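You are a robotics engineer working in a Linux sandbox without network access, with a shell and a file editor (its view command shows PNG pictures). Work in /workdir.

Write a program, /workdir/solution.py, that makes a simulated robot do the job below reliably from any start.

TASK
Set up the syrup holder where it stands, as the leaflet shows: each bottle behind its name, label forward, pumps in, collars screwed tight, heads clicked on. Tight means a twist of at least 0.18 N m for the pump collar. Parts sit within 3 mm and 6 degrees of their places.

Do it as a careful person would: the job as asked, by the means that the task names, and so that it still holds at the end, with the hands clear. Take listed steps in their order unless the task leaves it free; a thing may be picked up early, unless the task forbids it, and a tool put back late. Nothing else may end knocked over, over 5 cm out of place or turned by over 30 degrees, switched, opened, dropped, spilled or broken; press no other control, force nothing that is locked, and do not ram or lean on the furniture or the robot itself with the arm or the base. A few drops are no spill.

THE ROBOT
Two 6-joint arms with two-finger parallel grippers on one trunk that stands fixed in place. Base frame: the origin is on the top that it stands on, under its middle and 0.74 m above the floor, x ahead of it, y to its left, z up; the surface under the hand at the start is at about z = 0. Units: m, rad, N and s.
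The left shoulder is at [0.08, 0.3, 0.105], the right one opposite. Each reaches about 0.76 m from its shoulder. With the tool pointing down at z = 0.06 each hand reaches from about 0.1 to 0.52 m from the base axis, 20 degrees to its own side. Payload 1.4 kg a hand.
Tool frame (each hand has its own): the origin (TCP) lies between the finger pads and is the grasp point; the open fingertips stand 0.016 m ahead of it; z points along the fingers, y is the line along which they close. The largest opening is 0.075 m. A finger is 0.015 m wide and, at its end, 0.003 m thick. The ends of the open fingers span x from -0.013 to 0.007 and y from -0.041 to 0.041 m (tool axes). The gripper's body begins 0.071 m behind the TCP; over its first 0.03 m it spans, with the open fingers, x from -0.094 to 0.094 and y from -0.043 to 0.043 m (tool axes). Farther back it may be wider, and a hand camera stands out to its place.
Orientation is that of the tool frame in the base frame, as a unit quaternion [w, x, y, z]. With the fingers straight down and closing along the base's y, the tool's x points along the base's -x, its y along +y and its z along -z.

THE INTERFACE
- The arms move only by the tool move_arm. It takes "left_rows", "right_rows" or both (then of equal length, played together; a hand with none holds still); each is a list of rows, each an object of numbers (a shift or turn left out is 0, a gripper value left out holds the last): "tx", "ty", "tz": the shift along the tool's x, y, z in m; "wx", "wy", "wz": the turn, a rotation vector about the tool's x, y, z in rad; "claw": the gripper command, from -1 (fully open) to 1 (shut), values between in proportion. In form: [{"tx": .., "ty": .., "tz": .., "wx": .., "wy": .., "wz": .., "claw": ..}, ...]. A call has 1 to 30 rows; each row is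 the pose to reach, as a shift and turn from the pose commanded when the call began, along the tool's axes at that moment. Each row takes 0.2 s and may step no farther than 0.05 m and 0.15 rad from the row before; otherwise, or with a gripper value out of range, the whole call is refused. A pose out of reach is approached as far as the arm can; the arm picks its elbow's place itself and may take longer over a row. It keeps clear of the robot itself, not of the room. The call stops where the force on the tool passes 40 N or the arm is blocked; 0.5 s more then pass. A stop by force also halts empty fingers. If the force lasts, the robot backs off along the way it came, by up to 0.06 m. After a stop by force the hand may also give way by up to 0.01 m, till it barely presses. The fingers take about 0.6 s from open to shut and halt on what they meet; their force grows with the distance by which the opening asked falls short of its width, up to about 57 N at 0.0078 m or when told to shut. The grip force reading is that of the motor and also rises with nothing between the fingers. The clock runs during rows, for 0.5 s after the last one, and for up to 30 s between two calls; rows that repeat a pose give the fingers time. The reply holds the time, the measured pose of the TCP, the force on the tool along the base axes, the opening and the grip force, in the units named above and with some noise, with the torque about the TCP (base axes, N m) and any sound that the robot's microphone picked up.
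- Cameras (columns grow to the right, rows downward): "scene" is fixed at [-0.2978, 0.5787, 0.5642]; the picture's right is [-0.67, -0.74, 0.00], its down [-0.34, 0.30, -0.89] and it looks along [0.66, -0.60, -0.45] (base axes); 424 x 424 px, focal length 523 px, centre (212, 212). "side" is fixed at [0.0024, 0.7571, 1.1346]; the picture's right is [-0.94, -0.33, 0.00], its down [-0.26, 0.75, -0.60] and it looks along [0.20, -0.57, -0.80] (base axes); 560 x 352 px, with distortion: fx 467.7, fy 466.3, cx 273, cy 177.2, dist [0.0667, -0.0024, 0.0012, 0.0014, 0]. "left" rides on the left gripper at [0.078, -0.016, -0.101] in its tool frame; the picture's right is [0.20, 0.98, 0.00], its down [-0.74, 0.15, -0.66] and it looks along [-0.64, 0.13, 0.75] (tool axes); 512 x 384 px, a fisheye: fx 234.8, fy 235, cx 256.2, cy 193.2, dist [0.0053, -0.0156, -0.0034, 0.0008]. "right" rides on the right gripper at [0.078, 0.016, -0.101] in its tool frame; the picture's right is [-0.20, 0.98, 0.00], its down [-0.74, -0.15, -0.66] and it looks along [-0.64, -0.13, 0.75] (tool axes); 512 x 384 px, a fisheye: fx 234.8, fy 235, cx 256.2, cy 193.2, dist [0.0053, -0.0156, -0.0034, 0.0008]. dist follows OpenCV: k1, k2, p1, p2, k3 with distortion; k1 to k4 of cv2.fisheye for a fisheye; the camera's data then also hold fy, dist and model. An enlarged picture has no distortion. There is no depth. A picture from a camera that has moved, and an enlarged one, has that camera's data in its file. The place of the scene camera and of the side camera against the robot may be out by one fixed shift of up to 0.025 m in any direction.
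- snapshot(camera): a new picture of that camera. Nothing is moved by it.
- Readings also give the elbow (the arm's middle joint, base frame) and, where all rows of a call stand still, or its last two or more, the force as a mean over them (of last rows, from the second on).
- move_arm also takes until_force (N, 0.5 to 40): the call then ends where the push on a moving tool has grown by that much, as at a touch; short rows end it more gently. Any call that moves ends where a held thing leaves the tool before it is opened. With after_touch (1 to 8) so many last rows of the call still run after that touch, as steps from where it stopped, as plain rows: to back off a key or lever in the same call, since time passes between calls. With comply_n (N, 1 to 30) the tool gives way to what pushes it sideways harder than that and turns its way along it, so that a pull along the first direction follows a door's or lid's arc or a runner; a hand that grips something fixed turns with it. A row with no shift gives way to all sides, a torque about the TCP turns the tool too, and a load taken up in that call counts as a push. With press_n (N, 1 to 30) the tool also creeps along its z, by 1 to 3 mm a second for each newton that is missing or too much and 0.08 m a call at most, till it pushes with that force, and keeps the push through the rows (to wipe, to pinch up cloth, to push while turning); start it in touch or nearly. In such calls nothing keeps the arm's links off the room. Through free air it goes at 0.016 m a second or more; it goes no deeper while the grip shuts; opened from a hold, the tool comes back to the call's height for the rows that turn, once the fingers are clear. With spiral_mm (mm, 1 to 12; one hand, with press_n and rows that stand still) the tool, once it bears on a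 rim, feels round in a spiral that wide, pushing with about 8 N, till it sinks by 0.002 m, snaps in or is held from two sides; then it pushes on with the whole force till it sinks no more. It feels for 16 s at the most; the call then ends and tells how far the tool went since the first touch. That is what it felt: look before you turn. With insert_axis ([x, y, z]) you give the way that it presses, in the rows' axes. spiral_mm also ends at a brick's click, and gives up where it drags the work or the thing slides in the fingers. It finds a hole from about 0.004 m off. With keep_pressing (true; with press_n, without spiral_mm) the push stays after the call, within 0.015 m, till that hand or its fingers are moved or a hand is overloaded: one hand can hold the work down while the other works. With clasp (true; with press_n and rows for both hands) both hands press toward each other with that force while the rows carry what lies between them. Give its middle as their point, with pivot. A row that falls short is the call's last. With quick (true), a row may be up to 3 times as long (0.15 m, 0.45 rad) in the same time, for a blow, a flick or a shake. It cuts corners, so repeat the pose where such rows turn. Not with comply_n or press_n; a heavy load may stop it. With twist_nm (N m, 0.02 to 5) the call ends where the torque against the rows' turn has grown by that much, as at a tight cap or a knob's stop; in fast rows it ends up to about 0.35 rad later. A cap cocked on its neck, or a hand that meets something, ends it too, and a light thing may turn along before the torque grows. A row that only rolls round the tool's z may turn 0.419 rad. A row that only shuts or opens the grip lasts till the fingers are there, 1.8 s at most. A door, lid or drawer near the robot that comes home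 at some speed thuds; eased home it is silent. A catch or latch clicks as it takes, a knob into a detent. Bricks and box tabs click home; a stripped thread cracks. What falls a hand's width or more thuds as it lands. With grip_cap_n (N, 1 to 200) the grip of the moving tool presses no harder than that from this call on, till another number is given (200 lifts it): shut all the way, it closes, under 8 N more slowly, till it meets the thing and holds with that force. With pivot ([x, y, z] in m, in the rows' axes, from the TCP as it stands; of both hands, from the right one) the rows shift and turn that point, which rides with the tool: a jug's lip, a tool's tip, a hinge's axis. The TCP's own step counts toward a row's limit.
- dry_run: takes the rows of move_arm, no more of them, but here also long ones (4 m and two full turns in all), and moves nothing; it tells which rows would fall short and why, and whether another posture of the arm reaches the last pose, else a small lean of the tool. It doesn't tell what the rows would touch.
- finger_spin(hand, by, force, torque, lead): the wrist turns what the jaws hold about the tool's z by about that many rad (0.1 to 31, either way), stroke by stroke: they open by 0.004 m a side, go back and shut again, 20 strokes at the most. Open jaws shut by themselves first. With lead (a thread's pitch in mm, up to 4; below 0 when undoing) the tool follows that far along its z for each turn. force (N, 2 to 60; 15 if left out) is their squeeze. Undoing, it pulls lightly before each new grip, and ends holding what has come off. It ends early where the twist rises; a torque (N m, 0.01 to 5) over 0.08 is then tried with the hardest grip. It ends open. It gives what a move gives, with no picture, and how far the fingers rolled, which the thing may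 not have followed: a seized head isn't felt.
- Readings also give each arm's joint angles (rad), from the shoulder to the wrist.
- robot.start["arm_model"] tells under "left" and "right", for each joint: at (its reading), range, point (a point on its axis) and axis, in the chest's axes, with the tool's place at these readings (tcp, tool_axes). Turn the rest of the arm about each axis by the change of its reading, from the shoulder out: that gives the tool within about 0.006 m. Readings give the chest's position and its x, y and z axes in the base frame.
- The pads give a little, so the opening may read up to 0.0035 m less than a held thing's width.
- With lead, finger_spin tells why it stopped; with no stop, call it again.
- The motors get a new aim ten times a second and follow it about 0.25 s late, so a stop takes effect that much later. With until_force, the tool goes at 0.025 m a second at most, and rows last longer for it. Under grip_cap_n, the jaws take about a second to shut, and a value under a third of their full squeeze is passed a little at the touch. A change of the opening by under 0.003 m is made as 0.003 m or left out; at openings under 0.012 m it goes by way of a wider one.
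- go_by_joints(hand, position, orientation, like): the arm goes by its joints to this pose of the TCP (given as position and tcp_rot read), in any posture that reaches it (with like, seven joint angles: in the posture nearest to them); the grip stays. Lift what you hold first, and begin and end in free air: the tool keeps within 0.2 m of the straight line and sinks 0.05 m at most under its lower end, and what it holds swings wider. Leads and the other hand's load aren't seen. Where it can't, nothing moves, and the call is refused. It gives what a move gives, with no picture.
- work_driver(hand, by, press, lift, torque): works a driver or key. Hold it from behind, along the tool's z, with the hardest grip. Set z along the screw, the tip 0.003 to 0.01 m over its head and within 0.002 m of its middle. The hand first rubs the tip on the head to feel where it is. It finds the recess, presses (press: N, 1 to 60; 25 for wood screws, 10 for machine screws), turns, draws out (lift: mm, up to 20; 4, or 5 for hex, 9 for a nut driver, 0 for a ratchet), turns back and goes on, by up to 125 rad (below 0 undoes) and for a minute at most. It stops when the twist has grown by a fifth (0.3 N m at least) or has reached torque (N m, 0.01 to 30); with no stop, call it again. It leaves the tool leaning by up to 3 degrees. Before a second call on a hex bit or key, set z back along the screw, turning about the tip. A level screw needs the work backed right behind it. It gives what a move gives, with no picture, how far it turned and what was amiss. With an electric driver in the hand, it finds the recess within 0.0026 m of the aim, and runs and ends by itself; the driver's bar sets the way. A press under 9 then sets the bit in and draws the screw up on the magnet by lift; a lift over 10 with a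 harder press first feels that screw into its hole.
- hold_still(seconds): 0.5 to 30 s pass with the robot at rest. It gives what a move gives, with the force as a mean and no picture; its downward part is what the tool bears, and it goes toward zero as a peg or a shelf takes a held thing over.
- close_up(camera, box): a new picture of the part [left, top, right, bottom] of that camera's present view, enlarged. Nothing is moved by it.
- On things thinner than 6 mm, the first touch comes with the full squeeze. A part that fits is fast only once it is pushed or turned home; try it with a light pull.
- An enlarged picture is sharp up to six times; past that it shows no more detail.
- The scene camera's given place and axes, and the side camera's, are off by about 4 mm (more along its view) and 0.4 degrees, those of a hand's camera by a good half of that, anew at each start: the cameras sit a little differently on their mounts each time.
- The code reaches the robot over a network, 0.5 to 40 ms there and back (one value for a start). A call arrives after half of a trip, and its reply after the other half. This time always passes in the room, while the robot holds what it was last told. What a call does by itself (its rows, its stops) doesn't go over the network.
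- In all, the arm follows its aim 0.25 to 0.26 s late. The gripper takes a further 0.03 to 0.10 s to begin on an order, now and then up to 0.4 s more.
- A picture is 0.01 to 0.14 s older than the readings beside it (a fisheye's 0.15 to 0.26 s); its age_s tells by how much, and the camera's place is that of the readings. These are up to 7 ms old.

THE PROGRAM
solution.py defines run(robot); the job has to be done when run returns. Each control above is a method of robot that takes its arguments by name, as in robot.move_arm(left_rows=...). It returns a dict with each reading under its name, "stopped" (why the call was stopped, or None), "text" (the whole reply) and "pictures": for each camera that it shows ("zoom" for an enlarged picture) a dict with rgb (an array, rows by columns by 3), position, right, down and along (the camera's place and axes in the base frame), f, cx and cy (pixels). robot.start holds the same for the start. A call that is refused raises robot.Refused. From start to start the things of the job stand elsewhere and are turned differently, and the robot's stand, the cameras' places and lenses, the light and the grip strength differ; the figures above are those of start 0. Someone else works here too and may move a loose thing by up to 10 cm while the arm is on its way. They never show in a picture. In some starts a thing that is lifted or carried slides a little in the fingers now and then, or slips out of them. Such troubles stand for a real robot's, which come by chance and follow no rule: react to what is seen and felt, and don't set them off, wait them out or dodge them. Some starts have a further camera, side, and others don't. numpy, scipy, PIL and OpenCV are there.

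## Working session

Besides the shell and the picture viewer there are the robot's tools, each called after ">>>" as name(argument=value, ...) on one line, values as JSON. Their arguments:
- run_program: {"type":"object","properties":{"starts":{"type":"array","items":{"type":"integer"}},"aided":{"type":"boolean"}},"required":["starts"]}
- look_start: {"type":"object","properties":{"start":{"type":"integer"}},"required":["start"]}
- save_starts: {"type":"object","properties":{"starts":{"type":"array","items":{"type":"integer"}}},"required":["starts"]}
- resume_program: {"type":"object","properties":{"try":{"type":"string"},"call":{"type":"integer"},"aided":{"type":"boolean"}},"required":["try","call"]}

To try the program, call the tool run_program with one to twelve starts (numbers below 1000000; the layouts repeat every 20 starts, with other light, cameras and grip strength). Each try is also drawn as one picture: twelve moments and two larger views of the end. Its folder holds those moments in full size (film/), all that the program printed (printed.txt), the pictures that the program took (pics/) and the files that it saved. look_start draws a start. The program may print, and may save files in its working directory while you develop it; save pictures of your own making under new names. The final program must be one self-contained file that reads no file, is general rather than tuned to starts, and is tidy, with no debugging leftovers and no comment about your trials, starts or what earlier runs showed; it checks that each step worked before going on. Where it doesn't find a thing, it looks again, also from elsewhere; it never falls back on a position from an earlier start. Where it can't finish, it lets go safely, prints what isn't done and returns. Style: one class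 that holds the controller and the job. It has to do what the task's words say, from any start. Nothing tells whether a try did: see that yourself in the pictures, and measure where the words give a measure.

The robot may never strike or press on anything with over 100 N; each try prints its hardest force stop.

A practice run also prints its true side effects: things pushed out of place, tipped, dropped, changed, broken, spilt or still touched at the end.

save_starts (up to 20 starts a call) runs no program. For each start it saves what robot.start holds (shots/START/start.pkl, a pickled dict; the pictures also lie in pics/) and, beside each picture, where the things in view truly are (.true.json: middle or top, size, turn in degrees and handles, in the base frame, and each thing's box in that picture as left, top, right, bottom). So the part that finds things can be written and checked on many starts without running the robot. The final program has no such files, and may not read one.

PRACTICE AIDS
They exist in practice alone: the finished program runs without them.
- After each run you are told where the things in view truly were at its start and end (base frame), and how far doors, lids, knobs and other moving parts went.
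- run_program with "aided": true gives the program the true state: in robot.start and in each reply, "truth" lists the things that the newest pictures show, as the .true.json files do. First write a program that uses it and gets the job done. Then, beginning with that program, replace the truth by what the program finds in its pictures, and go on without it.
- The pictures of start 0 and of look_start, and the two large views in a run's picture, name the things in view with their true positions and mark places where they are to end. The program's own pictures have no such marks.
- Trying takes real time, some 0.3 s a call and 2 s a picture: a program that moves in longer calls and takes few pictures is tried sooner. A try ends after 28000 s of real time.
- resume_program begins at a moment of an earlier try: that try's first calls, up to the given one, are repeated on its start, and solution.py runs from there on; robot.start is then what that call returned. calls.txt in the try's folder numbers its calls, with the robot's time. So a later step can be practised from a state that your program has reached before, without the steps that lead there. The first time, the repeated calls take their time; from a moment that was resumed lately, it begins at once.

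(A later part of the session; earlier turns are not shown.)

View /workdir/runs/002_start1/pics/000_scene.png

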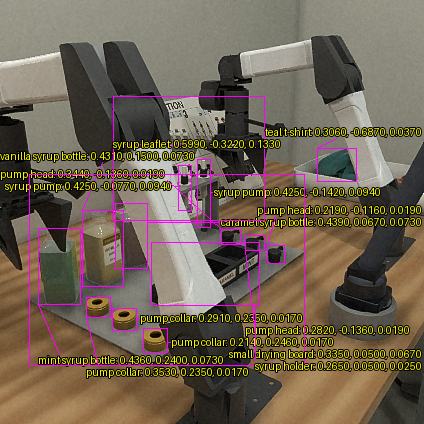

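```bash
cd /workdir; python3 -c "
import json,glob,pickle
for s in range(20):
    th={}
    for f in glob.glob(f'shots/{s}/pics/*.true.json'):
        for t in json.load(open(f))['things']:
            th[(t['name'],tuple(t['centre']))]=t
    st=pickle.load(open(f'shots/{s}/start.pkl','rb'))
    print('==',s,list(st['pictures']), st['left_position'], st['right_position'], st['chest position'])
    for k in sorted(th):
        t=th[k]
        print('  ',t['name'],t['centre'],t.get('size'),t.get('yaw'),t.get('tilt'))
"
python3 -c "
from PIL import Image
ims=[Image.open(f'/workdir/shots/{s}/pics/000_scene.png') for s in range(20)]
W=Image.new('RGB',(424*5,424*4))
for i,im in enumerate(ims): W.paste(im,((i%5)*424,(i//5)*424))
W.save('/workdir/pics/all_scene.png')
ims=[Image.open(f'/workdir/shots/{s}/pics/000_left.png') for s in range(20)]
W=Image.new('RGB',(512*4,384*5))
for i,im in enumerate(ims): W.paste(im,((i%4)*512,(i//4)*384))
W.save('/workdir/pics/all_left.png')
"
```

```text
== 0 ['scene', 'right', 'left', 'side'] [0.3976, 0.2965, 0.1097] [0.3969, -0.297, 0.1185] [0.0, 0.0001, 0.1049]
   caramel syrup bottle [0.405, 0.098, 0.073] [0.052, 0.052, 0.13] 169.0 0
   mint syrup bottle [0.42, 0.29, 0.073] [0.052, 0.052, 0.13] -90.0 0
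   pump collar [0.223, 0.285, 0.017] [0.037, 0.037, 0.018] 90.0 0
   pump collar [0.291, 0.285, 0.017] [0.037, 0.037, 0.018] 90.0 0
   pump collar [0.353, 0.285, 0.017] [0.037, 0.037, 0.018] 90.0 0
   pump head [0.211, -0.079, 0.019] [0.028, 0.059, 0.022] -134.0 0
   pump head [0.282, -0.086, 0.019] [0.028, 0.059, 0.022] 0.0 0
   pump head [0.344, -0.086, 0.019] [0.028, 0.059, 0.022] 0.0 0
   small drying board [0.335, 0.1, 0.067] [0.46, 0.29, 0.134] -90.0 0
   syrup holder [0.265, 0.1, 0.025] [0.226, 0.072, 0.034] -90.0 0
   syrup leaflet [0.586, -0.38, 0.133] [0.42, 0.193, 0.265] -94.0 0
   syrup pump [0.425, -0.092, 0.094] [0.027, 0.027, 0.162] -90.0 0
   syrup pump [0.425, -0.027, 0.094] [0.027, 0.027, 0.162] -90.0 0
   syrup pump [0.425, 0.038, 0.094] [0.027, 0.027, 0.162] -90.0 0
   teal t-shirt [0.306, -0.637, 0.037] None None None
   vanilla syrup bottle [0.417, 0.21, 0.073] [0.052, 0.052, 0.13] 83.0 0
== 1 ['scene', 'right', 'left', 'side'] [0.3972, 0.2967, 0.1275] [0.3974, -0.2964, 0.1183] [-0.0, -0.0, 0.1051]
   caramel syrup bottle [0.439, 0.067, 0.073] [0.052, 0.052, 0.13] -18.0 0
   mint syrup bottle [0.436, 0.24, 0.073] [0.052, 0.052, 0.13] 130.0 0
   pump collar [0.214, 0.246, 0.017] [0.037, 0.037, 0.018] 165.0 0
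   pump collar [0.291, 0.235, 0.017] [0.037, 0.037, 0.018] 90.0 0
   pump collar [0.353, 0.235, 0.017] [0.037, 0.037, 0.018] 90.0 0
   pump head [0.219, -0.116, 0.019] [0.028, 0.059, 0.022] 9.0 0
   pump head [0.282, -0.136, 0.019] [0.028, 0.059, 0.022] 0.0 0
   pump head [0.344, -0.136, 0.019] [0.028, 0.059, 0.022] 0.0 0
   small drying board [0.335, 0.05, 0.067] [0.46, 0.29, 0.134] -90.0 0
   syrup holder [0.265, 0.05, 0.025] [0.226, 0.072, 0.034] -90.0 0
   syrup leaflet [0.599, -0.322, 0.133] [0.42, 0.193, 0.265] -90.0 0
   syrup pump [0.425, -0.142, 0.094] [0.027, 0.027, 0.162] -90.0 0
   syrup pump [0.425, -0.077, 0.094] [0.027, 0.027, 0.162] -90.0 0
   syrup pump [0.425, -0.012, 0.094] [0.027, 0.027, 0.162] -90.0 0
   teal t-shirt [0.306, -0.687, 0.037] None None None
   vanilla syrup bottle [0.431, 0.15, 0.073] [0.052, 0.052, 0.13] -90.0 0
== 2 ['scene', 'right', 'left', 'side'] [0.3976, 0.2967, 0.1108] [0.396, -0.2968, 0.1194] [0.0001, 0.0001, 0.1049]
   caramel syrup bottle [0.42, 0.014, 0.073] [0.052, 0.052, 0.13] -90.0 0
   mint syrup bottle [0.42, 0.19, 0.073] [0.052, 0.052, 0.13] -90.0 0
   pump collar [0.223, 0.185, 0.017] [0.037, 0.037, 0.018] 90.0 0
   pump collar [0.291, 0.185, 0.017] [0.037, 0.037, 0.018] 90.0 0
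   pump collar [0.353, 0.185, 0.017] [0.037, 0.037, 0.018] 90.0 0
   pump head [0.202, -0.175, 0.019] [0.028, 0.059, 0.022] 0.0 0
   pump head [0.273, -0.16, 0.019] [0.028, 0.059, 0.022] 115.0 0
   pump head [0.344, -0.186, 0.019] [0.028, 0.059, 0.022] 0.0 0
   small drying board [0.335, 0.0, 0.067] [0.46, 0.29, 0.134] -90.0 0
   syrup holder [0.265, 0.0, 0.025] [0.226, 0.072, 0.034] -90.0 0
   syrup leaflet [0.601, -0.436, 0.133] [0.42, 0.193, 0.265] -91.0 0
   syrup pump [0.425, -0.192, 0.094] [0.027, 0.027, 0.162] -90.0 0
   syrup pump [0.425, -0.127, 0.094] [0.027, 0.027, 0.162] -90.0 0
   syrup pump [0.425, -0.062, 0.094] [0.027, 0.027, 0.162] -90.0 0
   vanilla syrup bottle [0.42, 0.102, 0.073] [0.052, 0.052, 0.13] -90.0 0
   yellow bar cloth [0.321, 0.699, 0.023] None None None
== 3 ['scene', 'right', 'left', 'side'] [0.3971, 0.2975, 0.1184] [0.3985, -0.297, 0.126] [0.0001, -0.0, 0.1052]
   caramel syrup bottle [0.437, 0.007, 0.073] [0.052, 0.052, 0.13] -69.0 0
   mint syrup bottle [0.438, 0.21, 0.073] [0.052, 0.052, 0.13] -99.0 0
   pump collar [0.223, 0.185, 0.017] [0.037, 0.037, 0.018] 90.0 0
   pump collar [0.291, 0.185, 0.017] [0.037, 0.037, 0.018] 90.0 0
   pump collar [0.353, 0.185, 0.017] [0.037, 0.037, 0.018] 90.0 0
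   pump head [0.22, -0.186, 0.019] [0.028, 0.059, 0.022] 0.0 0
   pump head [0.282, -0.186, 0.019] [0.028, 0.059, 0.022] 0.0 0
   pump head [0.344, -0.186, 0.019] [0.028, 0.059, 0.022] 0.0 0
   small drying board [0.335, 0.0, 0.067] [0.46, 0.29, 0.134] -90.0 0
   syrup holder [0.265, 0.0, 0.025] [0.226, 0.072, 0.034] -90.0 0
   syrup leaflet [0.566, -0.487, 0.133] [0.42, 0.193, 0.265] -95.0 0
   syrup pump [0.425, -0.192, 0.094] [0.027, 0.027, 0.162] -90.0 0
   syrup pump [0.425, -0.127, 0.094] [0.027, 0.027, 0.162] -90.0 0
   syrup pump [0.425, -0.062, 0.094] [0.027, 0.027, 0.162] -90.0 0
   vanilla syrup bottle [0.42, 0.102, 0.073] [0.052, 0.052, 0.13] -90.0 0
   yellow bar cloth [0.321, 0.699, 0.023] None None None
== 4 ['scene', 'right', 'left', 'side'] [0.3986, 0.2964, 0.11] [0.3973, -0.2972, 0.1186] [-0.0001, -0.0001, 0.105]
   caramel syrup bottle [0.407, 0.001, 0.073] [0.052, 0.052, 0.13] -123.0 0
   mint syrup bottle [0.431, 0.18, 0.073] [0.052, 0.052, 0.13] 64.0 0
   pump collar [0.223, 0.185, 0.017] [0.037, 0.037, 0.018] 90.0 0
   pump collar [0.291, 0.185, 0.017] [0.037, 0.037, 0.018] 90.0 0
   pump collar [0.353, 0.185, 0.017] [0.037, 0.037, 0.018] 90.0 0
   pump head [0.22, -0.186, 0.019] [0.028, 0.059, 0.022] 0.0 0
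   pump head [0.282, -0.186, 0.019] [0.028, 0.059, 0.022] 0.0 0
   pump head [0.34, -0.185, 0.019] [0.028, 0.059, 0.022] -92.0 0
   small drying board [0.335, 0.0, 0.067] [0.46, 0.29, 0.134] -90.0 0
   syrup holder [0.265, 0.0, 0.025] [0.226, 0.072, 0.034] -90.0 0
   syrup leaflet [0.586, -0.487, 0.133] [0.42, 0.193, 0.265] -94.0 0
   syrup pump [0.425, -0.192, 0.094] [0.027, 0.027, 0.162] -90.0 0
   syrup pump [0.425, -0.127, 0.094] [0.027, 0.027, 0.162] -90.0 0
   syrup pump [0.425, -0.062, 0.094] [0.027, 0.027, 0.162] -90.0 0
   vanilla syrup bottle [0.42, 0.102, 0.073] [0.052, 0.052, 0.13] -90.0 0
   yellow bar cloth [0.321, 0.699, 0.023] None None None
== 5 ['scene', 'right', 'left', 'side'] [0.3971, 0.2964, 0.1104] [0.3963, -0.297, 0.119] [0.0001, 0.0, 0.105]
   caramel syrup bottle [0.42, 0.014, 0.073] [0.052, 0.052, 0.13] -90.0 0
   mint syrup bottle [0.42, 0.19, 0.073] [0.052, 0.052, 0.13] -90.0 0
   pump collar [0.223, 0.185, 0.017] [0.037, 0.037, 0.018] 90.0 0
   pump collar [0.291, 0.185, 0.017] [0.037, 0.037, 0.018] 90.0 0
   pump collar [0.353, 0.185, 0.017] [0.037, 0.037, 0.018] 90.0 0
   pump head [0.194, -0.161, 0.019] [0.028, 0.059, 0.022] -82.0 0
   pump head [0.282, -0.186, 0.019] [0.028, 0.059, 0.022] 0.0 0
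   pump head [0.361, -0.166, 0.019] [0.028, 0.059, 0.022] 18.0 0
   small drying board [0.335, 0.0, 0.067] [0.46, 0.29, 0.134] -90.0 0
   syrup holder [0.265, 0.0, 0.025] [0.226, 0.072, 0.034] -90.0 0
   syrup leaflet [0.546, -0.459, 0.133] [0.42, 0.193, 0.265] -90.0 0
   syrup pump [0.425, -0.192, 0.094] [0.027, 0.027, 0.162] -90.0 0
   syrup pump [0.425, -0.127, 0.094] [0.027, 0.027, 0.162] -90.0 0
   syrup pump [0.425, -0.062, 0.094] [0.027, 0.027, 0.162] -90.0 0
   vanilla syrup bottle [0.4, 0.106, 0.073] [0.052, 0.052, 0.13] -177.0 0
   yellow bar cloth [0.321, 0.699, 0.023] None None None
== 6 ['scene', 'right', 'left', 'side'] [0.3977, 0.2969, 0.1097] [0.3972, -0.2968, 0.1185] [0.0, -0.0001, 0.1052]
   caramel syrup bottle [0.401, 0.015, 0.073] [0.052, 0.052, 0.13] 139.0 0
   mint syrup bottle [0.42, 0.19, 0.073] [0.052, 0.052, 0.13] -90.0 0
   pump collar [0.223, 0.185, 0.017] [0.037, 0.037, 0.018] 90.0 0
   pump collar [0.291, 0.185, 0.017] [0.037, 0.037, 0.018] 90.0 0
   pump collar [0.353, 0.185, 0.017] [0.037, 0.037, 0.018] 90.0 0
   pump head [0.22, -0.186, 0.019] [0.028, 0.059, 0.022] 0.0 0
   pump head [0.282, -0.186, 0.019] [0.028, 0.059, 0.022] 0.0 0
   pump head [0.351, -0.168, 0.019] [0.028, 0.059, 0.022] -25.0 0
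   small drying board [0.335, 0.0, 0.067] [0.46, 0.29, 0.134] -90.0 0
   syrup holder [0.265, 0.0, 0.025] [0.226, 0.072, 0.034] -90.0 0
   syrup leaflet [0.581, -0.456, 0.133] [0.42, 0.193, 0.265] -90.0 0
   syrup pump [0.425, -0.192, 0.094] [0.027, 0.027, 0.162] -90.0 0
   syrup pump [0.425, -0.127, 0.094] [0.027, 0.027, 0.162] -90.0 0
   syrup pump [0.425, -0.062, 0.094] [0.027, 0.027, 0.162] -90.0 0
   vanilla syrup bottle [0.42, 0.102, 0.073] [0.052, 0.052, 0.13] -90.0 0
   yellow bar cloth [0.321, 0.699, 0.023] None None None
== 7 ['scene', 'right', 'left', 'side'] [0.3968, 0.2967, 0.11] [0.3978, -0.2968, 0.1181] [0.0, -0.0001, 0.1049]
   caramel syrup bottle [0.42, 0.014, 0.073] [0.052, 0.052, 0.13] -90.0 0
   mint syrup bottle [0.42, 0.19, 0.073] [0.052, 0.052, 0.13] -90.0 0
   pump collar [0.214, 0.165, 0.017] [0.037, 0.037, 0.018] -154.0 0
   pump collar [0.291, 0.185, 0.017] [0.037, 0.037, 0.018] 90.0 0
   pump collar [0.353, 0.185, 0.017] [0.037, 0.037, 0.018] 90.0 0
   pump head [0.22, -0.186, 0.019] [0.028, 0.059, 0.022] 0.0 0
   pump head [0.282, -0.186, 0.019] [0.028, 0.059, 0.022] 0.0 0
   pump head [0.344, -0.186, 0.019] [0.028, 0.059, 0.022] 0.0 0
   small drying board [0.335, 0.0, 0.067] [0.46, 0.29, 0.134] -90.0 0
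   syrup holder [0.265, 0.0, 0.025] [0.226, 0.072, 0.034] -90.0 0
   syrup leaflet [0.566, -0.457, 0.133] [0.42, 0.193, 0.265] -91.0 0
   syrup pump [0.425, -0.192, 0.094] [0.027, 0.027, 0.162] -90.0 0
   syrup pump [0.425, -0.127, 0.094] [0.027, 0.027, 0.162] -90.0 0
   syrup pump [0.425, -0.062, 0.094] [0.027, 0.027, 0.162] -90.0 0
   vanilla syrup bottle [0.42, 0.102, 0.073] [0.052, 0.052, 0.13] -90.0 0
   yellow bar cloth [0.321, 0.699, 0.023] None None None
== 8 ['scene', 'right', 'left', 'side'] [0.3942, 0.2966, 0.1107] [0.397, -0.2969, 0.1185] [0.0001, 0.0001, 0.105]
   caramel syrup bottle [0.406, 0.016, 0.073] [0.052, 0.052, 0.13] 110.0 0
   mint syrup bottle [0.42, 0.19, 0.073] [0.052, 0.052, 0.13] -90.0 0
   pump collar [0.21, 0.18, 0.017] [0.037, 0.037, 0.018] -26.0 0
   pump collar [0.291, 0.185, 0.017] [0.037, 0.037, 0.018] 90.0 0
   pump collar [0.353, 0.185, 0.017] [0.037, 0.037, 0.018] 90.0 0
   pump head [0.22, -0.186, 0.019] [0.028, 0.059, 0.022] 0.0 0
   pump head [0.275, -0.173, 0.019] [0.028, 0.059, 0.022] -174.0 0
   pump head [0.344, -0.186, 0.019] [0.028, 0.059, 0.022] 0.0 0
   small drying board [0.335, 0.0, 0.067] [0.46, 0.29, 0.134] -90.0 0
   syrup holder [0.265, 0.0, 0.025] [0.226, 0.072, 0.034] -90.0 0
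   syrup leaflet [0.589, -0.463, 0.133] [0.42, 0.193, 0.265] -94.0 0
   syrup pump [0.425, -0.192, 0.094] [0.027, 0.027, 0.162] -90.0 0
   syrup pump [0.425, -0.127, 0.094] [0.027, 0.027, 0.162] -90.0 0
   syrup pump [0.425, -0.062, 0.094] [0.027, 0.027, 0.162] -90.0 0
   vanilla syrup bottle [0.427, 0.111, 0.073] [0.052, 0.052, 0.13] -139.0 0
   yellow bar cloth [0.321, 0.699, 0.023] None None None
== 9 ['scene', 'right', 'left', 'side'] [0.3059, 0.2968, 0.1206] [0.3983, -0.2971, 0.1168] [-0.0002, -0.0, 0.1049]
   caramel syrup bottle [0.37, 0.064, 0.073] [0.052, 0.052, 0.13] -90.0 0
   mint syrup bottle [0.381, 0.245, 0.073] [0.052, 0.052, 0.13] 115.0 0
   pump collar [0.173, 0.235, 0.017] [0.037, 0.037, 0.018] 90.0 0
   pump collar [0.241, 0.235, 0.017] [0.037, 0.037, 0.018] 90.0 0
   pump collar [0.303, 0.235, 0.017] [0.037, 0.037, 0.018] 90.0 0
   pump head [0.162, -0.109, 0.019] [0.028, 0.059, 0.022] 175.0 0
   pump head [0.232, -0.136, 0.019] [0.028, 0.059, 0.022] 0.0 0
   pump head [0.315, -0.118, 0.019] [0.028, 0.059, 0.022] 178.0 0
   small drying board [0.285, 0.05, 0.067] [0.46, 0.29, 0.134] -90.0 0
   syrup holder [0.215, 0.05, 0.025] [0.226, 0.072, 0.034] -90.0 0
   syrup leaflet [0.519, -0.426, 0.133] [0.42, 0.193, 0.265] -91.0 0
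   syrup pump [0.375, -0.142, 0.094] [0.027, 0.027, 0.162] -90.0 0
   syrup pump [0.375, -0.077, 0.094] [0.027, 0.027, 0.162] -90.0 0
   syrup pump [0.375, -0.012, 0.094] [0.027, 0.027, 0.162] -90.0 0
   teal t-shirt [0.256, -0.687, 0.037] None None None
   vanilla syrup bottle [0.37, 0.152, 0.073] [0.052, 0.052, 0.13] -90.0 0
== 10 ['scene', 'right', 'left', 'side'] [0.3884, 0.221, 0.1232] [0.398, -0.2965, 0.1175] [-0.0001, -0.0001, 0.1049]
   caramel syrup bottle [0.42, 0.064, 0.073] [0.052, 0.052, 0.13] -90.0 0
   mint syrup bottle [0.42, 0.24, 0.073] [0.052, 0.052, 0.13] -90.0 0
   pump collar [0.223, 0.235, 0.017] [0.037, 0.037, 0.018] 90.0 0
   pump collar [0.291, 0.235, 0.017] [0.037, 0.037, 0.018] 90.0 0
   pump collar [0.353, 0.235, 0.017] [0.037, 0.037, 0.018] 90.0 0
   pump head [0.226, -0.117, 0.019] [0.028, 0.059, 0.022] -154.0 0
   pump head [0.282, -0.136, 0.019] [0.028, 0.059, 0.022] 0.0 0
   pump head [0.344, -0.136, 0.019] [0.028, 0.059, 0.022] 0.0 0
   small drying board [0.335, 0.05, 0.067] [0.46, 0.29, 0.134] -90.0 0
   syrup holder [0.265, 0.05, 0.025] [0.226, 0.072, 0.034] -90.0 0
   syrup leaflet [0.563, -0.441, 0.133] [0.42, 0.193, 0.265] -90.0 0
   syrup pump [0.425, -0.142, 0.094] [0.027, 0.027, 0.162] -90.0 0
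   syrup pump [0.425, -0.077, 0.094] [0.027, 0.027, 0.162] -90.0 0
   syrup pump [0.425, -0.012, 0.094] [0.027, 0.027, 0.162] -90.0 0
   teal t-shirt [0.306, -0.687, 0.037] None None None
   vanilla syrup bottle [0.434, 0.135, 0.073] [0.052, 0.052, 0.13] 165.0 0
== 11 ['scene', 'right', 'left', 'side'] [0.3978, 0.297, 0.1108] [0.3955, -0.2968, 0.1196] [0.0002, -0.0001, 0.1052]
   caramel syrup bottle [0.42, 0.014, 0.073] [0.052, 0.052, 0.13] -90.0 0
   mint syrup bottle [0.42, 0.19, 0.073] [0.052, 0.052, 0.13] -90.0 0
   pump collar [0.205, 0.175, 0.017] [0.037, 0.037, 0.018] 137.0 0
   pump collar [0.291, 0.185, 0.017] [0.037, 0.037, 0.018] 90.0 0
   pump collar [0.354, 0.174, 0.017] [0.037, 0.037, 0.018] -124.0 0
   pump head [0.22, -0.186, 0.019] [0.028, 0.059, 0.022] 0.0 0
   pump head [0.282, -0.186, 0.019] [0.028, 0.059, 0.022] 0.0 0
   pump head [0.344, -0.186, 0.019] [0.028, 0.059, 0.022] 0.0 0
   small drying board [0.335, 0.0, 0.067] [0.46, 0.29, 0.134] -90.0 0
   syrup holder [0.265, 0.0, 0.025] [0.226, 0.072, 0.034] -90.0 0
   syrup leaflet [0.571, -0.482, 0.133] [0.42, 0.193, 0.265] -92.0 0
   syrup pump [0.425, -0.192, 0.094] [0.027, 0.027, 0.162] -90.0 0
   syrup pump [0.425, -0.127, 0.094] [0.027, 0.027, 0.162] -90.0 0
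   syrup pump [0.425, -0.062, 0.094] [0.027, 0.027, 0.162] -90.0 0
   vanilla syrup bottle [0.42, 0.102, 0.073] [0.052, 0.052, 0.13] -90.0 0
   yellow bar cloth [0.321, 0.699, 0.023] None None None
== 12 ['scene', 'right', 'left', 'side'] [0.3968, 0.2976, 0.1093] [0.3981, -0.2966, 0.1171] [-0.0001, 0.0002, 0.1049]
   caramel syrup bottle [0.42, 0.014, 0.073] [0.052, 0.052, 0.13] -90.0 0
   mint syrup bottle [0.42, 0.19, 0.073] [0.052, 0.052, 0.13] -90.0 0
   pump collar [0.223, 0.185, 0.017] [0.037, 0.037, 0.018] 90.0 0
   pump collar [0.291, 0.185, 0.017] [0.037, 0.037, 0.018] 90.0 0
   pump collar [0.349, 0.205, 0.017] [0.037, 0.037, 0.018] -119.0 0
   pump head [0.22, -0.186, 0.019] [0.028, 0.059, 0.022] 0.0 0
   pump head [0.282, -0.186, 0.019] [0.028, 0.059, 0.022] 0.0 0
   pump head [0.344, -0.186, 0.019] [0.028, 0.059, 0.022] 0.0 0
   small drying board [0.335, 0.0, 0.067] [0.46, 0.29, 0.134] -90.0 0
   syrup holder [0.265, 0.0, 0.025] [0.226, 0.072, 0.034] -90.0 0
   syrup leaflet [0.593, -0.48, 0.133] [0.42, 0.193, 0.265] -92.0 0
   syrup pump [0.425, -0.192, 0.094] [0.027, 0.027, 0.162] -90.0 0
   syrup pump [0.425, -0.127, 0.094] [0.027, 0.027, 0.162] -90.0 0
   syrup pump [0.425, -0.062, 0.094] [0.027, 0.027, 0.162] -90.0 0
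   vanilla syrup bottle [0.42, 0.102, 0.073] [0.052, 0.052, 0.13] -90.0 0
   yellow bar cloth [0.321, 0.699, 0.023] None None None
== 13 ['scene', 'right', 'left', 'side'] [0.3962, 0.297, 0.1101] [0.3977, -0.2966, 0.1175] [-0.0, -0.0001, 0.1048]
   caramel syrup bottle [0.42, 0.014, 0.073] [0.052, 0.052, 0.13] -90.0 0
   mint syrup bottle [0.423, 0.208, 0.073] [0.052, 0.052, 0.13] 8.0 0
   pump collar [0.208, 0.195, 0.017] [0.037, 0.037, 0.018] 149.0 0
   pump collar [0.291, 0.185, 0.017] [0.037, 0.037, 0.018] 90.0 0
   pump collar [0.353, 0.185, 0.017] [0.037, 0.037, 0.018] 90.0 0
   pump head [0.22, -0.186, 0.019] [0.028, 0.059, 0.022] 0.0 0
   pump head [0.282, -0.186, 0.019] [0.028, 0.059, 0.022] 0.0 0
   pump head [0.344, -0.186, 0.019] [0.028, 0.059, 0.022] 0.0 0
   small drying board [0.335, 0.0, 0.067] [0.46, 0.29, 0.134] -90.0 0
   syrup holder [0.265, 0.0, 0.025] [0.226, 0.072, 0.034] -90.0 0
   syrup leaflet [0.575, -0.478, 0.133] [0.42, 0.193, 0.265] -91.0 0
   syrup pump [0.425, -0.192, 0.094] [0.027, 0.027, 0.162] -90.0 0
   syrup pump [0.425, -0.127, 0.094] [0.027, 0.027, 0.162] -90.0 0
   syrup pump [0.425, -0.062, 0.094] [0.027, 0.027, 0.162] -90.0 0
   vanilla syrup bottle [0.42, 0.102, 0.073] [0.052, 0.052, 0.13] -90.0 0
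   yellow bar cloth [0.321, 0.699, 0.023] None None None
== 14 ['scene', 'right', 'left', 'side'] [0.3981, 0.2968, 0.101] [0.3986, -0.2966, 0.1194] [0.0001, -0.0, 0.1049]
   caramel syrup bottle [0.402, -0.004, 0.073] [0.052, 0.052, 0.13] 168.0 0
   mint syrup bottle [0.42, 0.19, 0.073] [0.052, 0.052, 0.13] -90.0 0
   pump collar [0.205, 0.171, 0.017] [0.037, 0.037, 0.018] -24.0 0
   pump collar [0.291, 0.185, 0.017] [0.037, 0.037, 0.018] 90.0 0
   pump collar [0.353, 0.185, 0.017] [0.037, 0.037, 0.018] 90.0 0
   pump head [0.217, -0.171, 0.019] [0.028, 0.059, 0.022] 87.0 0
   pump head [0.282, -0.186, 0.019] [0.028, 0.059, 0.022] 0.0 0
   pump head [0.344, -0.186, 0.019] [0.028, 0.059, 0.022] 0.0 0
   small drying board [0.335, 0.0, 0.067] [0.46, 0.29, 0.134] -90.0 0
   syrup holder [0.265, 0.0, 0.025] [0.226, 0.072, 0.034] -90.0 0
   syrup leaflet [0.561, -0.495, 0.133] [0.42, 0.193, 0.265] -94.0 0
   syrup pump [0.425, -0.192, 0.094] [0.027, 0.027, 0.162] -90.0 0
   syrup pump [0.425, -0.127, 0.094] [0.027, 0.027, 0.162] -90.0 0
   syrup pump [0.425, -0.062, 0.094] [0.027, 0.027, 0.162] -90.0 0
   vanilla syrup bottle [0.42, 0.102, 0.073] [0.052, 0.052, 0.13] -90.0 0
   yellow bar cloth [0.321, 0.699, 0.023] None None None
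== 15 ['scene', 'right', 'left', 'side'] [0.3984, 0.2962, 0.1072] [0.397, -0.2969, 0.1183] [0.0, 0.0002, 0.1049]
   caramel syrup bottle [0.42, 0.014, 0.073] [0.052, 0.052, 0.13] -90.0 0
   mint syrup bottle [0.434, 0.192, 0.073] [0.052, 0.052, 0.13] 83.0 0
   pump collar [0.223, 0.185, 0.017] [0.037, 0.037, 0.018] 90.0 0
   pump collar [0.291, 0.185, 0.017] [0.037, 0.037, 0.018] 90.0 0
   pump collar [0.353, 0.185, 0.017] [0.037, 0.037, 0.018] 90.0 0
   pump head [0.22, -0.186, 0.019] [0.028, 0.059, 0.022] 0.0 0
   pump head [0.282, -0.186, 0.019] [0.028, 0.059, 0.022] 0.0 0
   pump head [0.344, -0.186, 0.019] [0.028, 0.059, 0.022] 0.0 0
   small drying board [0.335, 0.0, 0.067] [0.46, 0.29, 0.134] -90.0 0
   syrup holder [0.265, 0.0, 0.025] [0.226, 0.072, 0.034] -90.0 0
   syrup leaflet [0.551, -0.466, 0.133] [0.42, 0.193, 0.265] -88.0 0
   syrup pump [0.425, -0.192, 0.094] [0.027, 0.027, 0.162] -90.0 0
   syrup pump [0.425, -0.127, 0.094] [0.027, 0.027, 0.162] -90.0 0
   syrup pump [0.425, -0.062, 0.094] [0.027, 0.027, 0.162] -90.0 0
   vanilla syrup bottle [0.42, 0.102, 0.073] [0.052, 0.052, 0.13] -90.0 0
   yellow bar cloth [0.321, 0.699, 0.023] None None None
== 16 ['scene', 'right', 'left', 'side'] [0.3963, 0.2968, 0.1052] [0.3992, -0.2971, 0.1164] [-0.0, 0.0002, 0.1051]
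   caramel syrup bottle [0.42, 0.014, 0.073] [0.052, 0.052, 0.13] -90.0 0
   mint syrup bottle [0.436, 0.202, 0.073] [0.052, 0.052, 0.13] -96.0 0
   pump collar [0.223, 0.185, 0.017] [0.037, 0.037, 0.018] 90.0 0
   pump collar [0.294, 0.203, 0.017] [0.037, 0.037, 0.018] -147.0 0
   pump collar [0.353, 0.185, 0.017] [0.037, 0.037, 0.018] 90.0 0
   pump head [0.22, -0.186, 0.019] [0.028, 0.059, 0.022] 0.0 0
   pump head [0.282, -0.186, 0.019] [0.028, 0.059, 0.022] 0.0 0
   pump head [0.344, -0.186, 0.019] [0.028, 0.059, 0.022] 0.0 0
   small drying board [0.335, 0.0, 0.067] [0.46, 0.29, 0.134] -90.0 0
   syrup holder [0.265, 0.0, 0.025] [0.226, 0.072, 0.034] -90.0 0
   syrup leaflet [0.564, -0.478, 0.133] [0.42, 0.193, 0.265] -93.0 0
   syrup pump [0.425, -0.192, 0.094] [0.027, 0.027, 0.162] -90.0 0
   syrup pump [0.425, -0.127, 0.094] [0.027, 0.027, 0.162] -90.0 0
   syrup pump [0.425, -0.062, 0.094] [0.027, 0.027, 0.162] -90.0 0
   vanilla syrup bottle [0.427, 0.108, 0.073] [0.052, 0.052, 0.13] -81.0 0
   yellow bar cloth [0.321, 0.699, 0.023] None None None
== 17 ['scene', 'right', 'left', 'side'] [0.3971, 0.2963, 0.1137] [0.3959, -0.2973, 0.1221] [-0.0001, 0.0002, 0.1051]
   caramel syrup bottle [0.434, 0.022, 0.073] [0.052, 0.052, 0.13] 160.0 0
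   mint syrup bottle [0.42, 0.19, 0.073] [0.052, 0.052, 0.13] -90.0 0
   pump collar [0.212, 0.17, 0.017] [0.037, 0.037, 0.018] 71.0 0
   pump collar [0.291, 0.185, 0.017] [0.037, 0.037, 0.018] 90.0 0
   pump collar [0.353, 0.185, 0.017] [0.037, 0.037, 0.018] 90.0 0
   pump head [0.202, -0.17, 0.019] [0.028, 0.059, 0.022] -17.0 0
   pump head [0.282, -0.186, 0.019] [0.028, 0.059, 0.022] 0.0 0
   pump head [0.344, -0.186, 0.019] [0.028, 0.059, 0.022] 0.0 0
   small drying board [0.335, 0.0, 0.067] [0.46, 0.29, 0.134] -90.0 0
   syrup holder [0.265, 0.0, 0.025] [0.226, 0.072, 0.034] -90.0 0
   syrup leaflet [0.554, -0.47, 0.133] [0.42, 0.193, 0.265] -88.0 0
   syrup pump [0.425, -0.192, 0.094] [0.027, 0.027, 0.162] -90.0 0
   syrup pump [0.425, -0.127, 0.094] [0.027, 0.027, 0.162] -90.0 0
   syrup pump [0.425, -0.062, 0.094] [0.027, 0.027, 0.162] -90.0 0
   vanilla syrup bottle [0.42, 0.102, 0.073] [0.052, 0.052, 0.13] -90.0 0
   yellow bar cloth [0.321, 0.699, 0.023] None None None
== 18 ['scene', 'right', 'left', 'side'] [0.3963, 0.2965, 0.11] [0.3975, -0.2968, 0.1184] [0.0001, 0.0, 0.105]
   caramel syrup bottle [0.42, 0.014, 0.073] [0.052, 0.052, 0.13] -90.0 0
   mint syrup bottle [0.42, 0.19, 0.073] [0.052, 0.052, 0.13] -90.0 0
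   pump collar [0.223, 0.185, 0.017] [0.037, 0.037, 0.018] 90.0 0
   pump collar [0.291, 0.185, 0.017] [0.037, 0.037, 0.018] 90.0 0
   pump collar [0.353, 0.185, 0.017] [0.037, 0.037, 0.018] 90.0 0
   pump head [0.22, -0.186, 0.019] [0.028, 0.059, 0.022] 0.0 0
   pump head [0.282, -0.186, 0.019] [0.028, 0.059, 0.022] 0.0 0
   pump head [0.344, -0.186, 0.019] [0.028, 0.059, 0.022] 0.0 0
   small drying board [0.335, 0.0, 0.067] [0.46, 0.29, 0.134] -90.0 0
   syrup holder [0.265, 0.0, 0.025] [0.226, 0.072, 0.034] -90.0 0
   syrup leaflet [0.589, -0.482, 0.133] [0.42, 0.193, 0.265] -91.0 0
   syrup pump [0.425, -0.192, 0.094] [0.027, 0.027, 0.162] -90.0 0
   syrup pump [0.425, -0.127, 0.094] [0.027, 0.027, 0.162] -90.0 0
   syrup pump [0.425, -0.062, 0.094] [0.027, 0.027, 0.162] -90.0 0
   vanilla syrup bottle [0.42, 0.102, 0.073] [0.052, 0.052, 0.13] -90.0 0
   yellow bar cloth [0.321, 0.699, 0.023] None None None
== 19 ['scene', 'right', 'left', 'side'] [0.3977, 0.2969, 0.1102] [0.3975, -0.2965, 0.1178] [0.0001, 0.0002, 0.1049]
   caramel syrup bottle [0.42, 0.014, 0.073] [0.052, 0.052, 0.13] -90.0 0
   mint syrup bottle [0.425, 0.171, 0.073] [0.052, 0.052, 0.13] 5.0 0
   pump collar [0.223, 0.185, 0.017] [0.037, 0.037, 0.018] 90.0 0
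   pump collar [0.291, 0.185, 0.017] [0.037, 0.037, 0.018] 90.0 0
   pump collar [0.353, 0.185, 0.017] [0.037, 0.037, 0.018] 90.0 0
   pump head [0.22, -0.186, 0.019] [0.028, 0.059, 0.022] 0.0 0
   pump head [0.282, -0.186, 0.019] [0.028, 0.059, 0.022] 0.0 0
   pump head [0.344, -0.186, 0.019] [0.028, 0.059, 0.022] 0.0 0
   small drying board [0.335, 0.0, 0.067] [0.46, 0.29, 0.134] -90.0 0
   syrup holder [0.265, 0.0, 0.025] [0.226, 0.072, 0.034] -90.0 0
   syrup leaflet [0.556, -0.499, 0.133] [0.42, 0.193, 0.265] -94.0 0
   syrup pump [0.425, -0.192, 0.094] [0.027, 0.027, 0.162] -90.0 0
   syrup pump [0.425, -0.127, 0.094] [0.027, 0.027, 0.162] -90.0 0
   syrup pump [0.425, -0.062, 0.094] [0.027, 0.027, 0.162] -90.0 0
   vanilla syrup bottle [0.42, 0.102, 0.073] [0.052, 0.052, 0.13] -90.0 0
   yellow bar cloth [0.321, 0.699, 0.023] None None None
```

View /workdir/pics/all_scene.png

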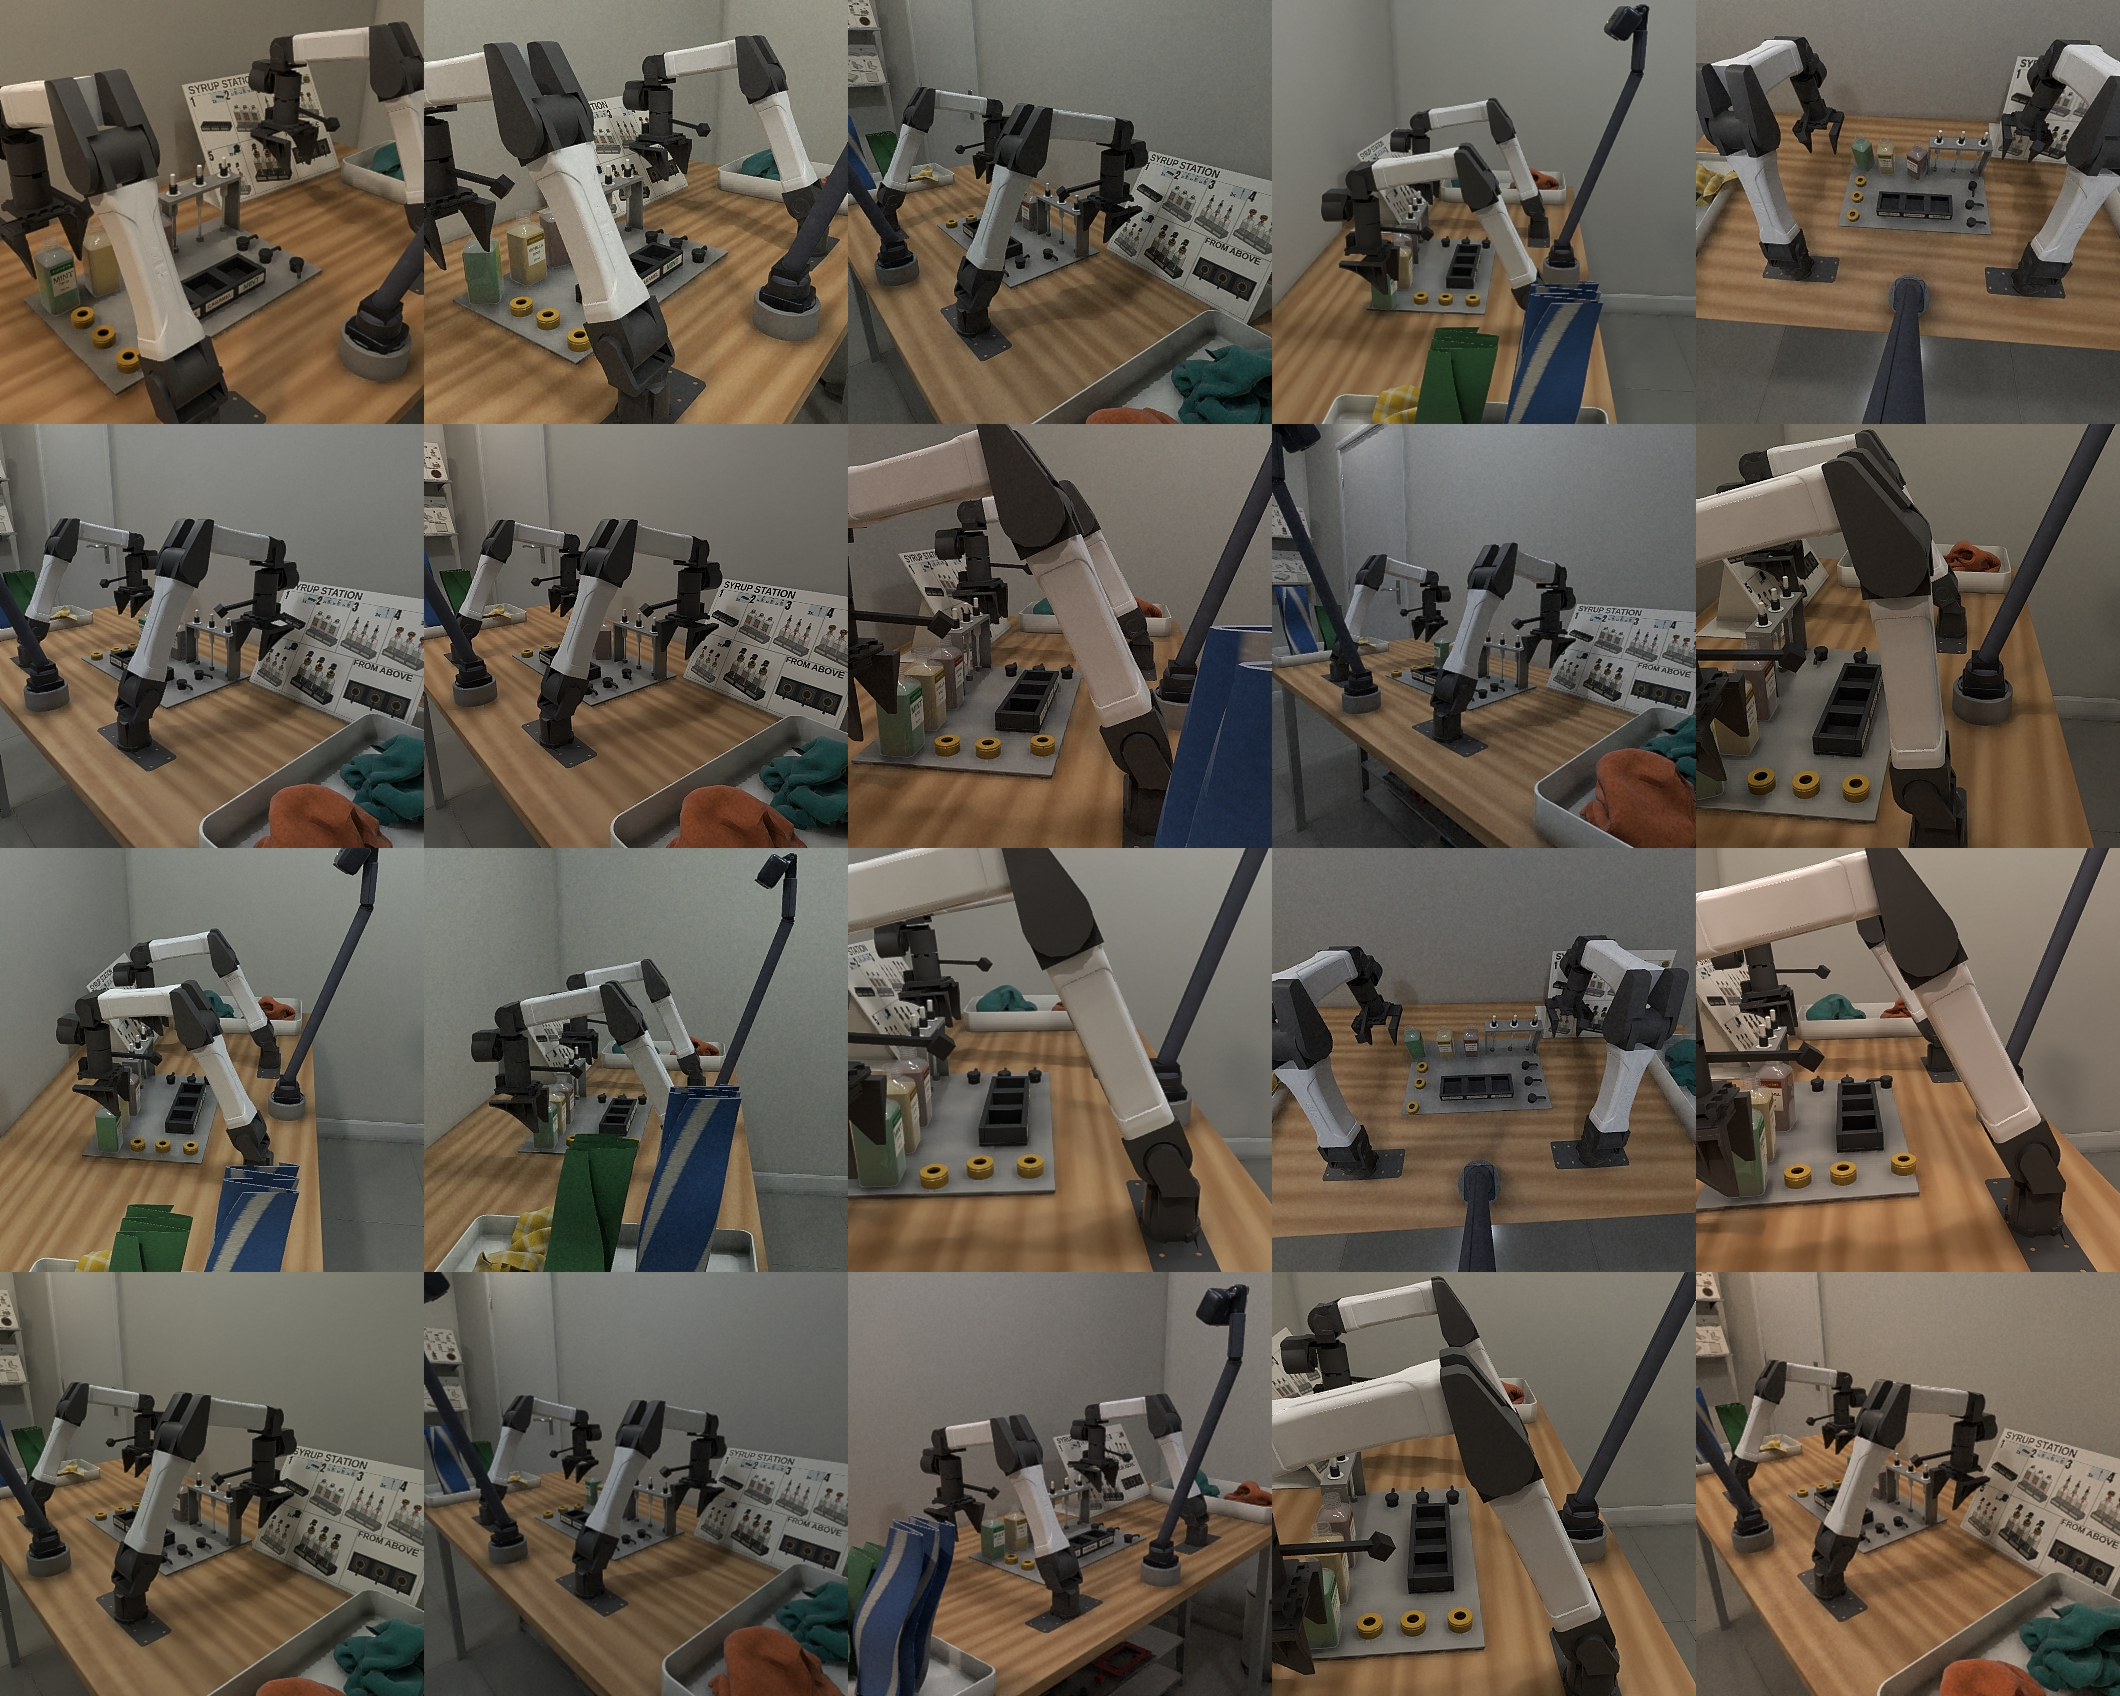

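```bash
cd /workdir; cat > solution.py <<'EOF'
import numpy as np, pickle, os, sys
from PIL import Image
def run(robot):
    print(os.getcwd(), os.listdir('.'), sys.version, os.cpu_count())
    print([a for a in dir(robot) if not a.startswith('__')])
    print(robot.start.keys())
    print(robot.start.get('truth'))
    for i,b in enumerate([(280,140,424,310),(290,145,360,215),(350,160,424,234),(275,205,345,275),(335,225,424,314)]):
        r=robot.close_up(camera='scene',box=list(b))
        p=r['pictures']['zoom']
        print({k:(v if k!='rgb' else v.shape) for k,v in p.items()})
    print(r['text']); print(r.keys())
    r=robot.close_up(camera='left',box=[180,100,300,220])
    print({k:(v if k!='rgb' else v.shape) for k,v in r['pictures']['zoom'].items()})
    r=robot.close_up(camera='left',box=[0,0,512,384])
    print({k:(v if k!='rgb' else v.shape) for k,v in r['pictures']['zoom'].items()})
    r=robot.move_arm(right_rows=[{'tz':-0.02*i,'tx':0.01*i} for i in range(1,8)],left_rows=[{'tz':-0.02*i,'tx':0.01*i} for i in range(1,8)])
    print(r['text']); print(r.keys(), r['pictures'].keys())
    r=robot.move_arm(right_rows=[{'wy':0.1*i} for i in range(1,4)])
    print(r['text']); print(r.keys(), r['pictures'].keys())
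    r=robot.snapshot(camera='right')
    print(r['text']); print(r.keys(), r['pictures'].keys())
    r=robot.snapshot(camera='left')
    r=robot.dry_run(right_rows=[{'tz':-0.1},{'tz':-0.2},{'tz':-0.3}])
    print(r)
EOF
```

```text
(no output)
```

>>> run_program(starts=[2], aided=true)

```text
start 2: the program ran to its end; ended at 2 s after 12 calls; force stops 0; side effects: none; picture: runs/003_start2/film.png
truly, at the start (base frame, m): vanilla syrup bottle middle [0.42, 0.102, 0.073], turned -90.0 degrees; syrup pump middle [0.425, -0.062, 0.094], turned -90.0 degrees; caramel syrup bottle middle [0.42, 0.014, 0.073], turned -90.0 degrees; syrup pump middle [0.425, -0.127, 0.094], turned -90.0 degrees; mint syrup bottle middle [0.42, 0.19, 0.073], turned -90.0 degrees; syrup pump middle [0.425, -0.192, 0.094], turned -90.0 degrees; pump collar middle [0.223, 0.185, 0.017], turned 90.0 degrees; pump head middle [0.202, -0.175, 0.019], turned 0.0 degrees; pump collar middle [0.291, 0.185, 0.017], turned 90.0 degrees; pump head middle [0.273, -0.16, 0.019], turned 115.0 degrees; pump collar middle [0.353, 0.185, 0.017], turned 90.0 degrees; pump head middle [0.344, -0.186, 0.019], turned 0.0 degrees; syrup leaflet middle [0.601, -0.436, 0.133], turned -91.0 degrees; small drying board middle [0.335, 0.0, 0.067], turned -90.0 degrees; syrup holder middle [0.265, 0.0, 0.025], turned -90.0 degrees; yellow bar cloth middle [0.321, 0.699, 0.023], its own corners [[0.331, 0.802, 0.012], [0.331, 0.694, 0.005], [0.335, 0.575, 0.038], [0.234, 0.734, 0.005]], 33% lying open
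truly, at the end (base frame, m): vanilla syrup bottle middle [0.42, 0.102, 0.073], turned -90.0 degrees; syrup pump middle [0.425, -0.062, 0.094], turned -90.0 degrees; caramel syrup bottle middle [0.42, 0.014, 0.073], turned -90.0 degrees; syrup pump middle [0.425, -0.127, 0.094], turned -90.0 degrees; mint syrup bottle middle [0.42, 0.19, 0.073], turned -90.0 degrees; syrup pump middle [0.425, -0.192, 0.094], turned -90.0 degrees; pump collar middle [0.223, 0.185, 0.017], turned 90.0 degrees; pump head middle [0.202, -0.175, 0.019], turned 0.0 degrees; pump collar middle [0.291, 0.185, 0.017], turned 90.0 degrees; pump head middle [0.273, -0.16, 0.019], turned 115.0 degrees; pump collar middle [0.353, 0.185, 0.017], turned 90.0 degrees; pump head middle [0.344, -0.186, 0.019], turned 0.0 degrees; syrup leaflet middle [0.601, -0.436, 0.133], turned -91.0 degrees; small drying board middle [0.335, 0.0, 0.067], turned -90.0 degrees; syrup holder middle [0.265, 0.0, 0.025], turned -90.0 degrees; yellow bar cloth middle [0.321, 0.699, 0.023], its own corners [[0.331, 0.802, 0.012], [0.331, 0.694, 0.005], [0.335, 0.575, 0.038], [0.234, 0.734, 0.005]], 33% lying open
'truth': [{'name': 'vanilla syrup bottle', 'centre': [0.42, 0.102, 0.073], 'size': [0.052, 0.052, 0.13], 'yaw': -90.0, 'tilt': 0, 'foot_top_z': [0.008, 0.138]}, {'name': 'syrup pump', 'centre': [0.425, -0.062, 0.094], 'size': [0.027, 0.027, 0.162], 'yaw': -90.0, 'tilt': 0, 'foot_top_z': [0.013, 0.175]}, {'name': 'caramel syrup bottle', 'centre': [0.42, 0.014, 0.073], 'size': [0.052, 0.052, 0.13], 'yaw': -90.0, 'tilt': 0, 'foot_top_z': [0.008, 0.138]}, {'name': 'syrup pump', 'centre': [0.425, -0.127, 0.094], 'size': [0.027, 0.027, 0.162], 'yaw': -90.0, 'tilt': 0, 'foot_top_z': [0.013, 0.175]}, {'name': 'mint syrup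 bottle', 'centre': [0.42, 0.19, 0.073], 'size': [0.052, 0.052, 0.13], 'yaw': -90.0, 'tilt': 0, 'foot_top_z': [0.008, 0.138]}, {'name': 'syrup pump', 'centre': [0.425, -0.192, 0.094], 'size': [0.027, 0.027, 0.162], 'yaw': -90.0, 'tilt': 0, 'foot_top_z': [0.013, 0.175]}, {'name': 'pump collar', 'centre': [0.223, 0.185, 0.017], 'size': [0.037, 0.037, 0.018], 'yaw': 90.0, 'tilt': 0, 'foot_top_z': [0.008, 0.026]}, {'name': 'pump head', 'centre': [0.202, -0.175, 0.019], 'size': [0.028, 0.059, 0.022], 'yaw': 0.0, 'tilt': 0, 'foot_top_z': [0.008, 0.03]}, {'name': 'pump collar', 'centre': [0.291, 0.185, 0.017], 'size': [0.037, 0.037, 0.018], 'yaw': 90.0, 'tilt': 0, 'foot_top_z': [0.008, 0.026]}, {'name': 'pump head', 'centre': [0.273, -0.16, 0.019], 'size': [0.028, 0.059, 0.022], 'yaw': 115.0, 'tilt': 0, 'foot_top_z': [0.008, 0.03]}, {'name': 'pump collar', 'centre': [0.353, 0.185, 0.017], 'size': [0.037, 0.037, 0.018], 'yaw': 90.0, 'tilt': 0, 'foot_top_z': [0.008, 0.026]}, {'name': 'pump head', 'centre': [0.344, -0.186, 0.019], 'size': [0.028, 0.059, 0.022], 'yaw': 0.0, 'tilt': 0, 'foot_top_z': [0.008, 0.03]}, {'name': 'syrup leaflet', 'centre': [0.601, -0.436, 0.133], 'size': [0.42, 0.193, 0.265], 'yaw': -91.0, 'tilt': 0, 'foot_top_z': [0.0, 0.265]}, {'name': 'small drying board', 'centre': [0.335, 0.0, 0.067], 'size': [0.46, 0.29, 0.134], 'yaw': -90.0, 'tilt': 0, 'foot_top_z': [0.0, 0.134]}, {'name': 'syrup holder', 'centre': [0.265, 0.0, 0.025], 'size': [0.226, 0.072, 0.034], 'yaw': -90.0, 'tilt': 0, 'foot_top_z': [0.008, 0.042]}, {'name': 'yellow bar cloth', 'centre': [0.321, 0.699, 0.023], 'corners': [[0.247, 0.614, 0.055], [0.335, 0.575, 0.038], [0.366, 0.8, 0.006], [0.331, 0.802, 0.012]], 'top_z': 0.063, 'own_corners': [[0.331, 0.802, 0.012], [0.331, 0.694, 0.005], [0.335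, 0.575, 0.038], [0.234, 0.734, 0.005]], 'lies_open': 0.33}], 'pictures': {}}
```

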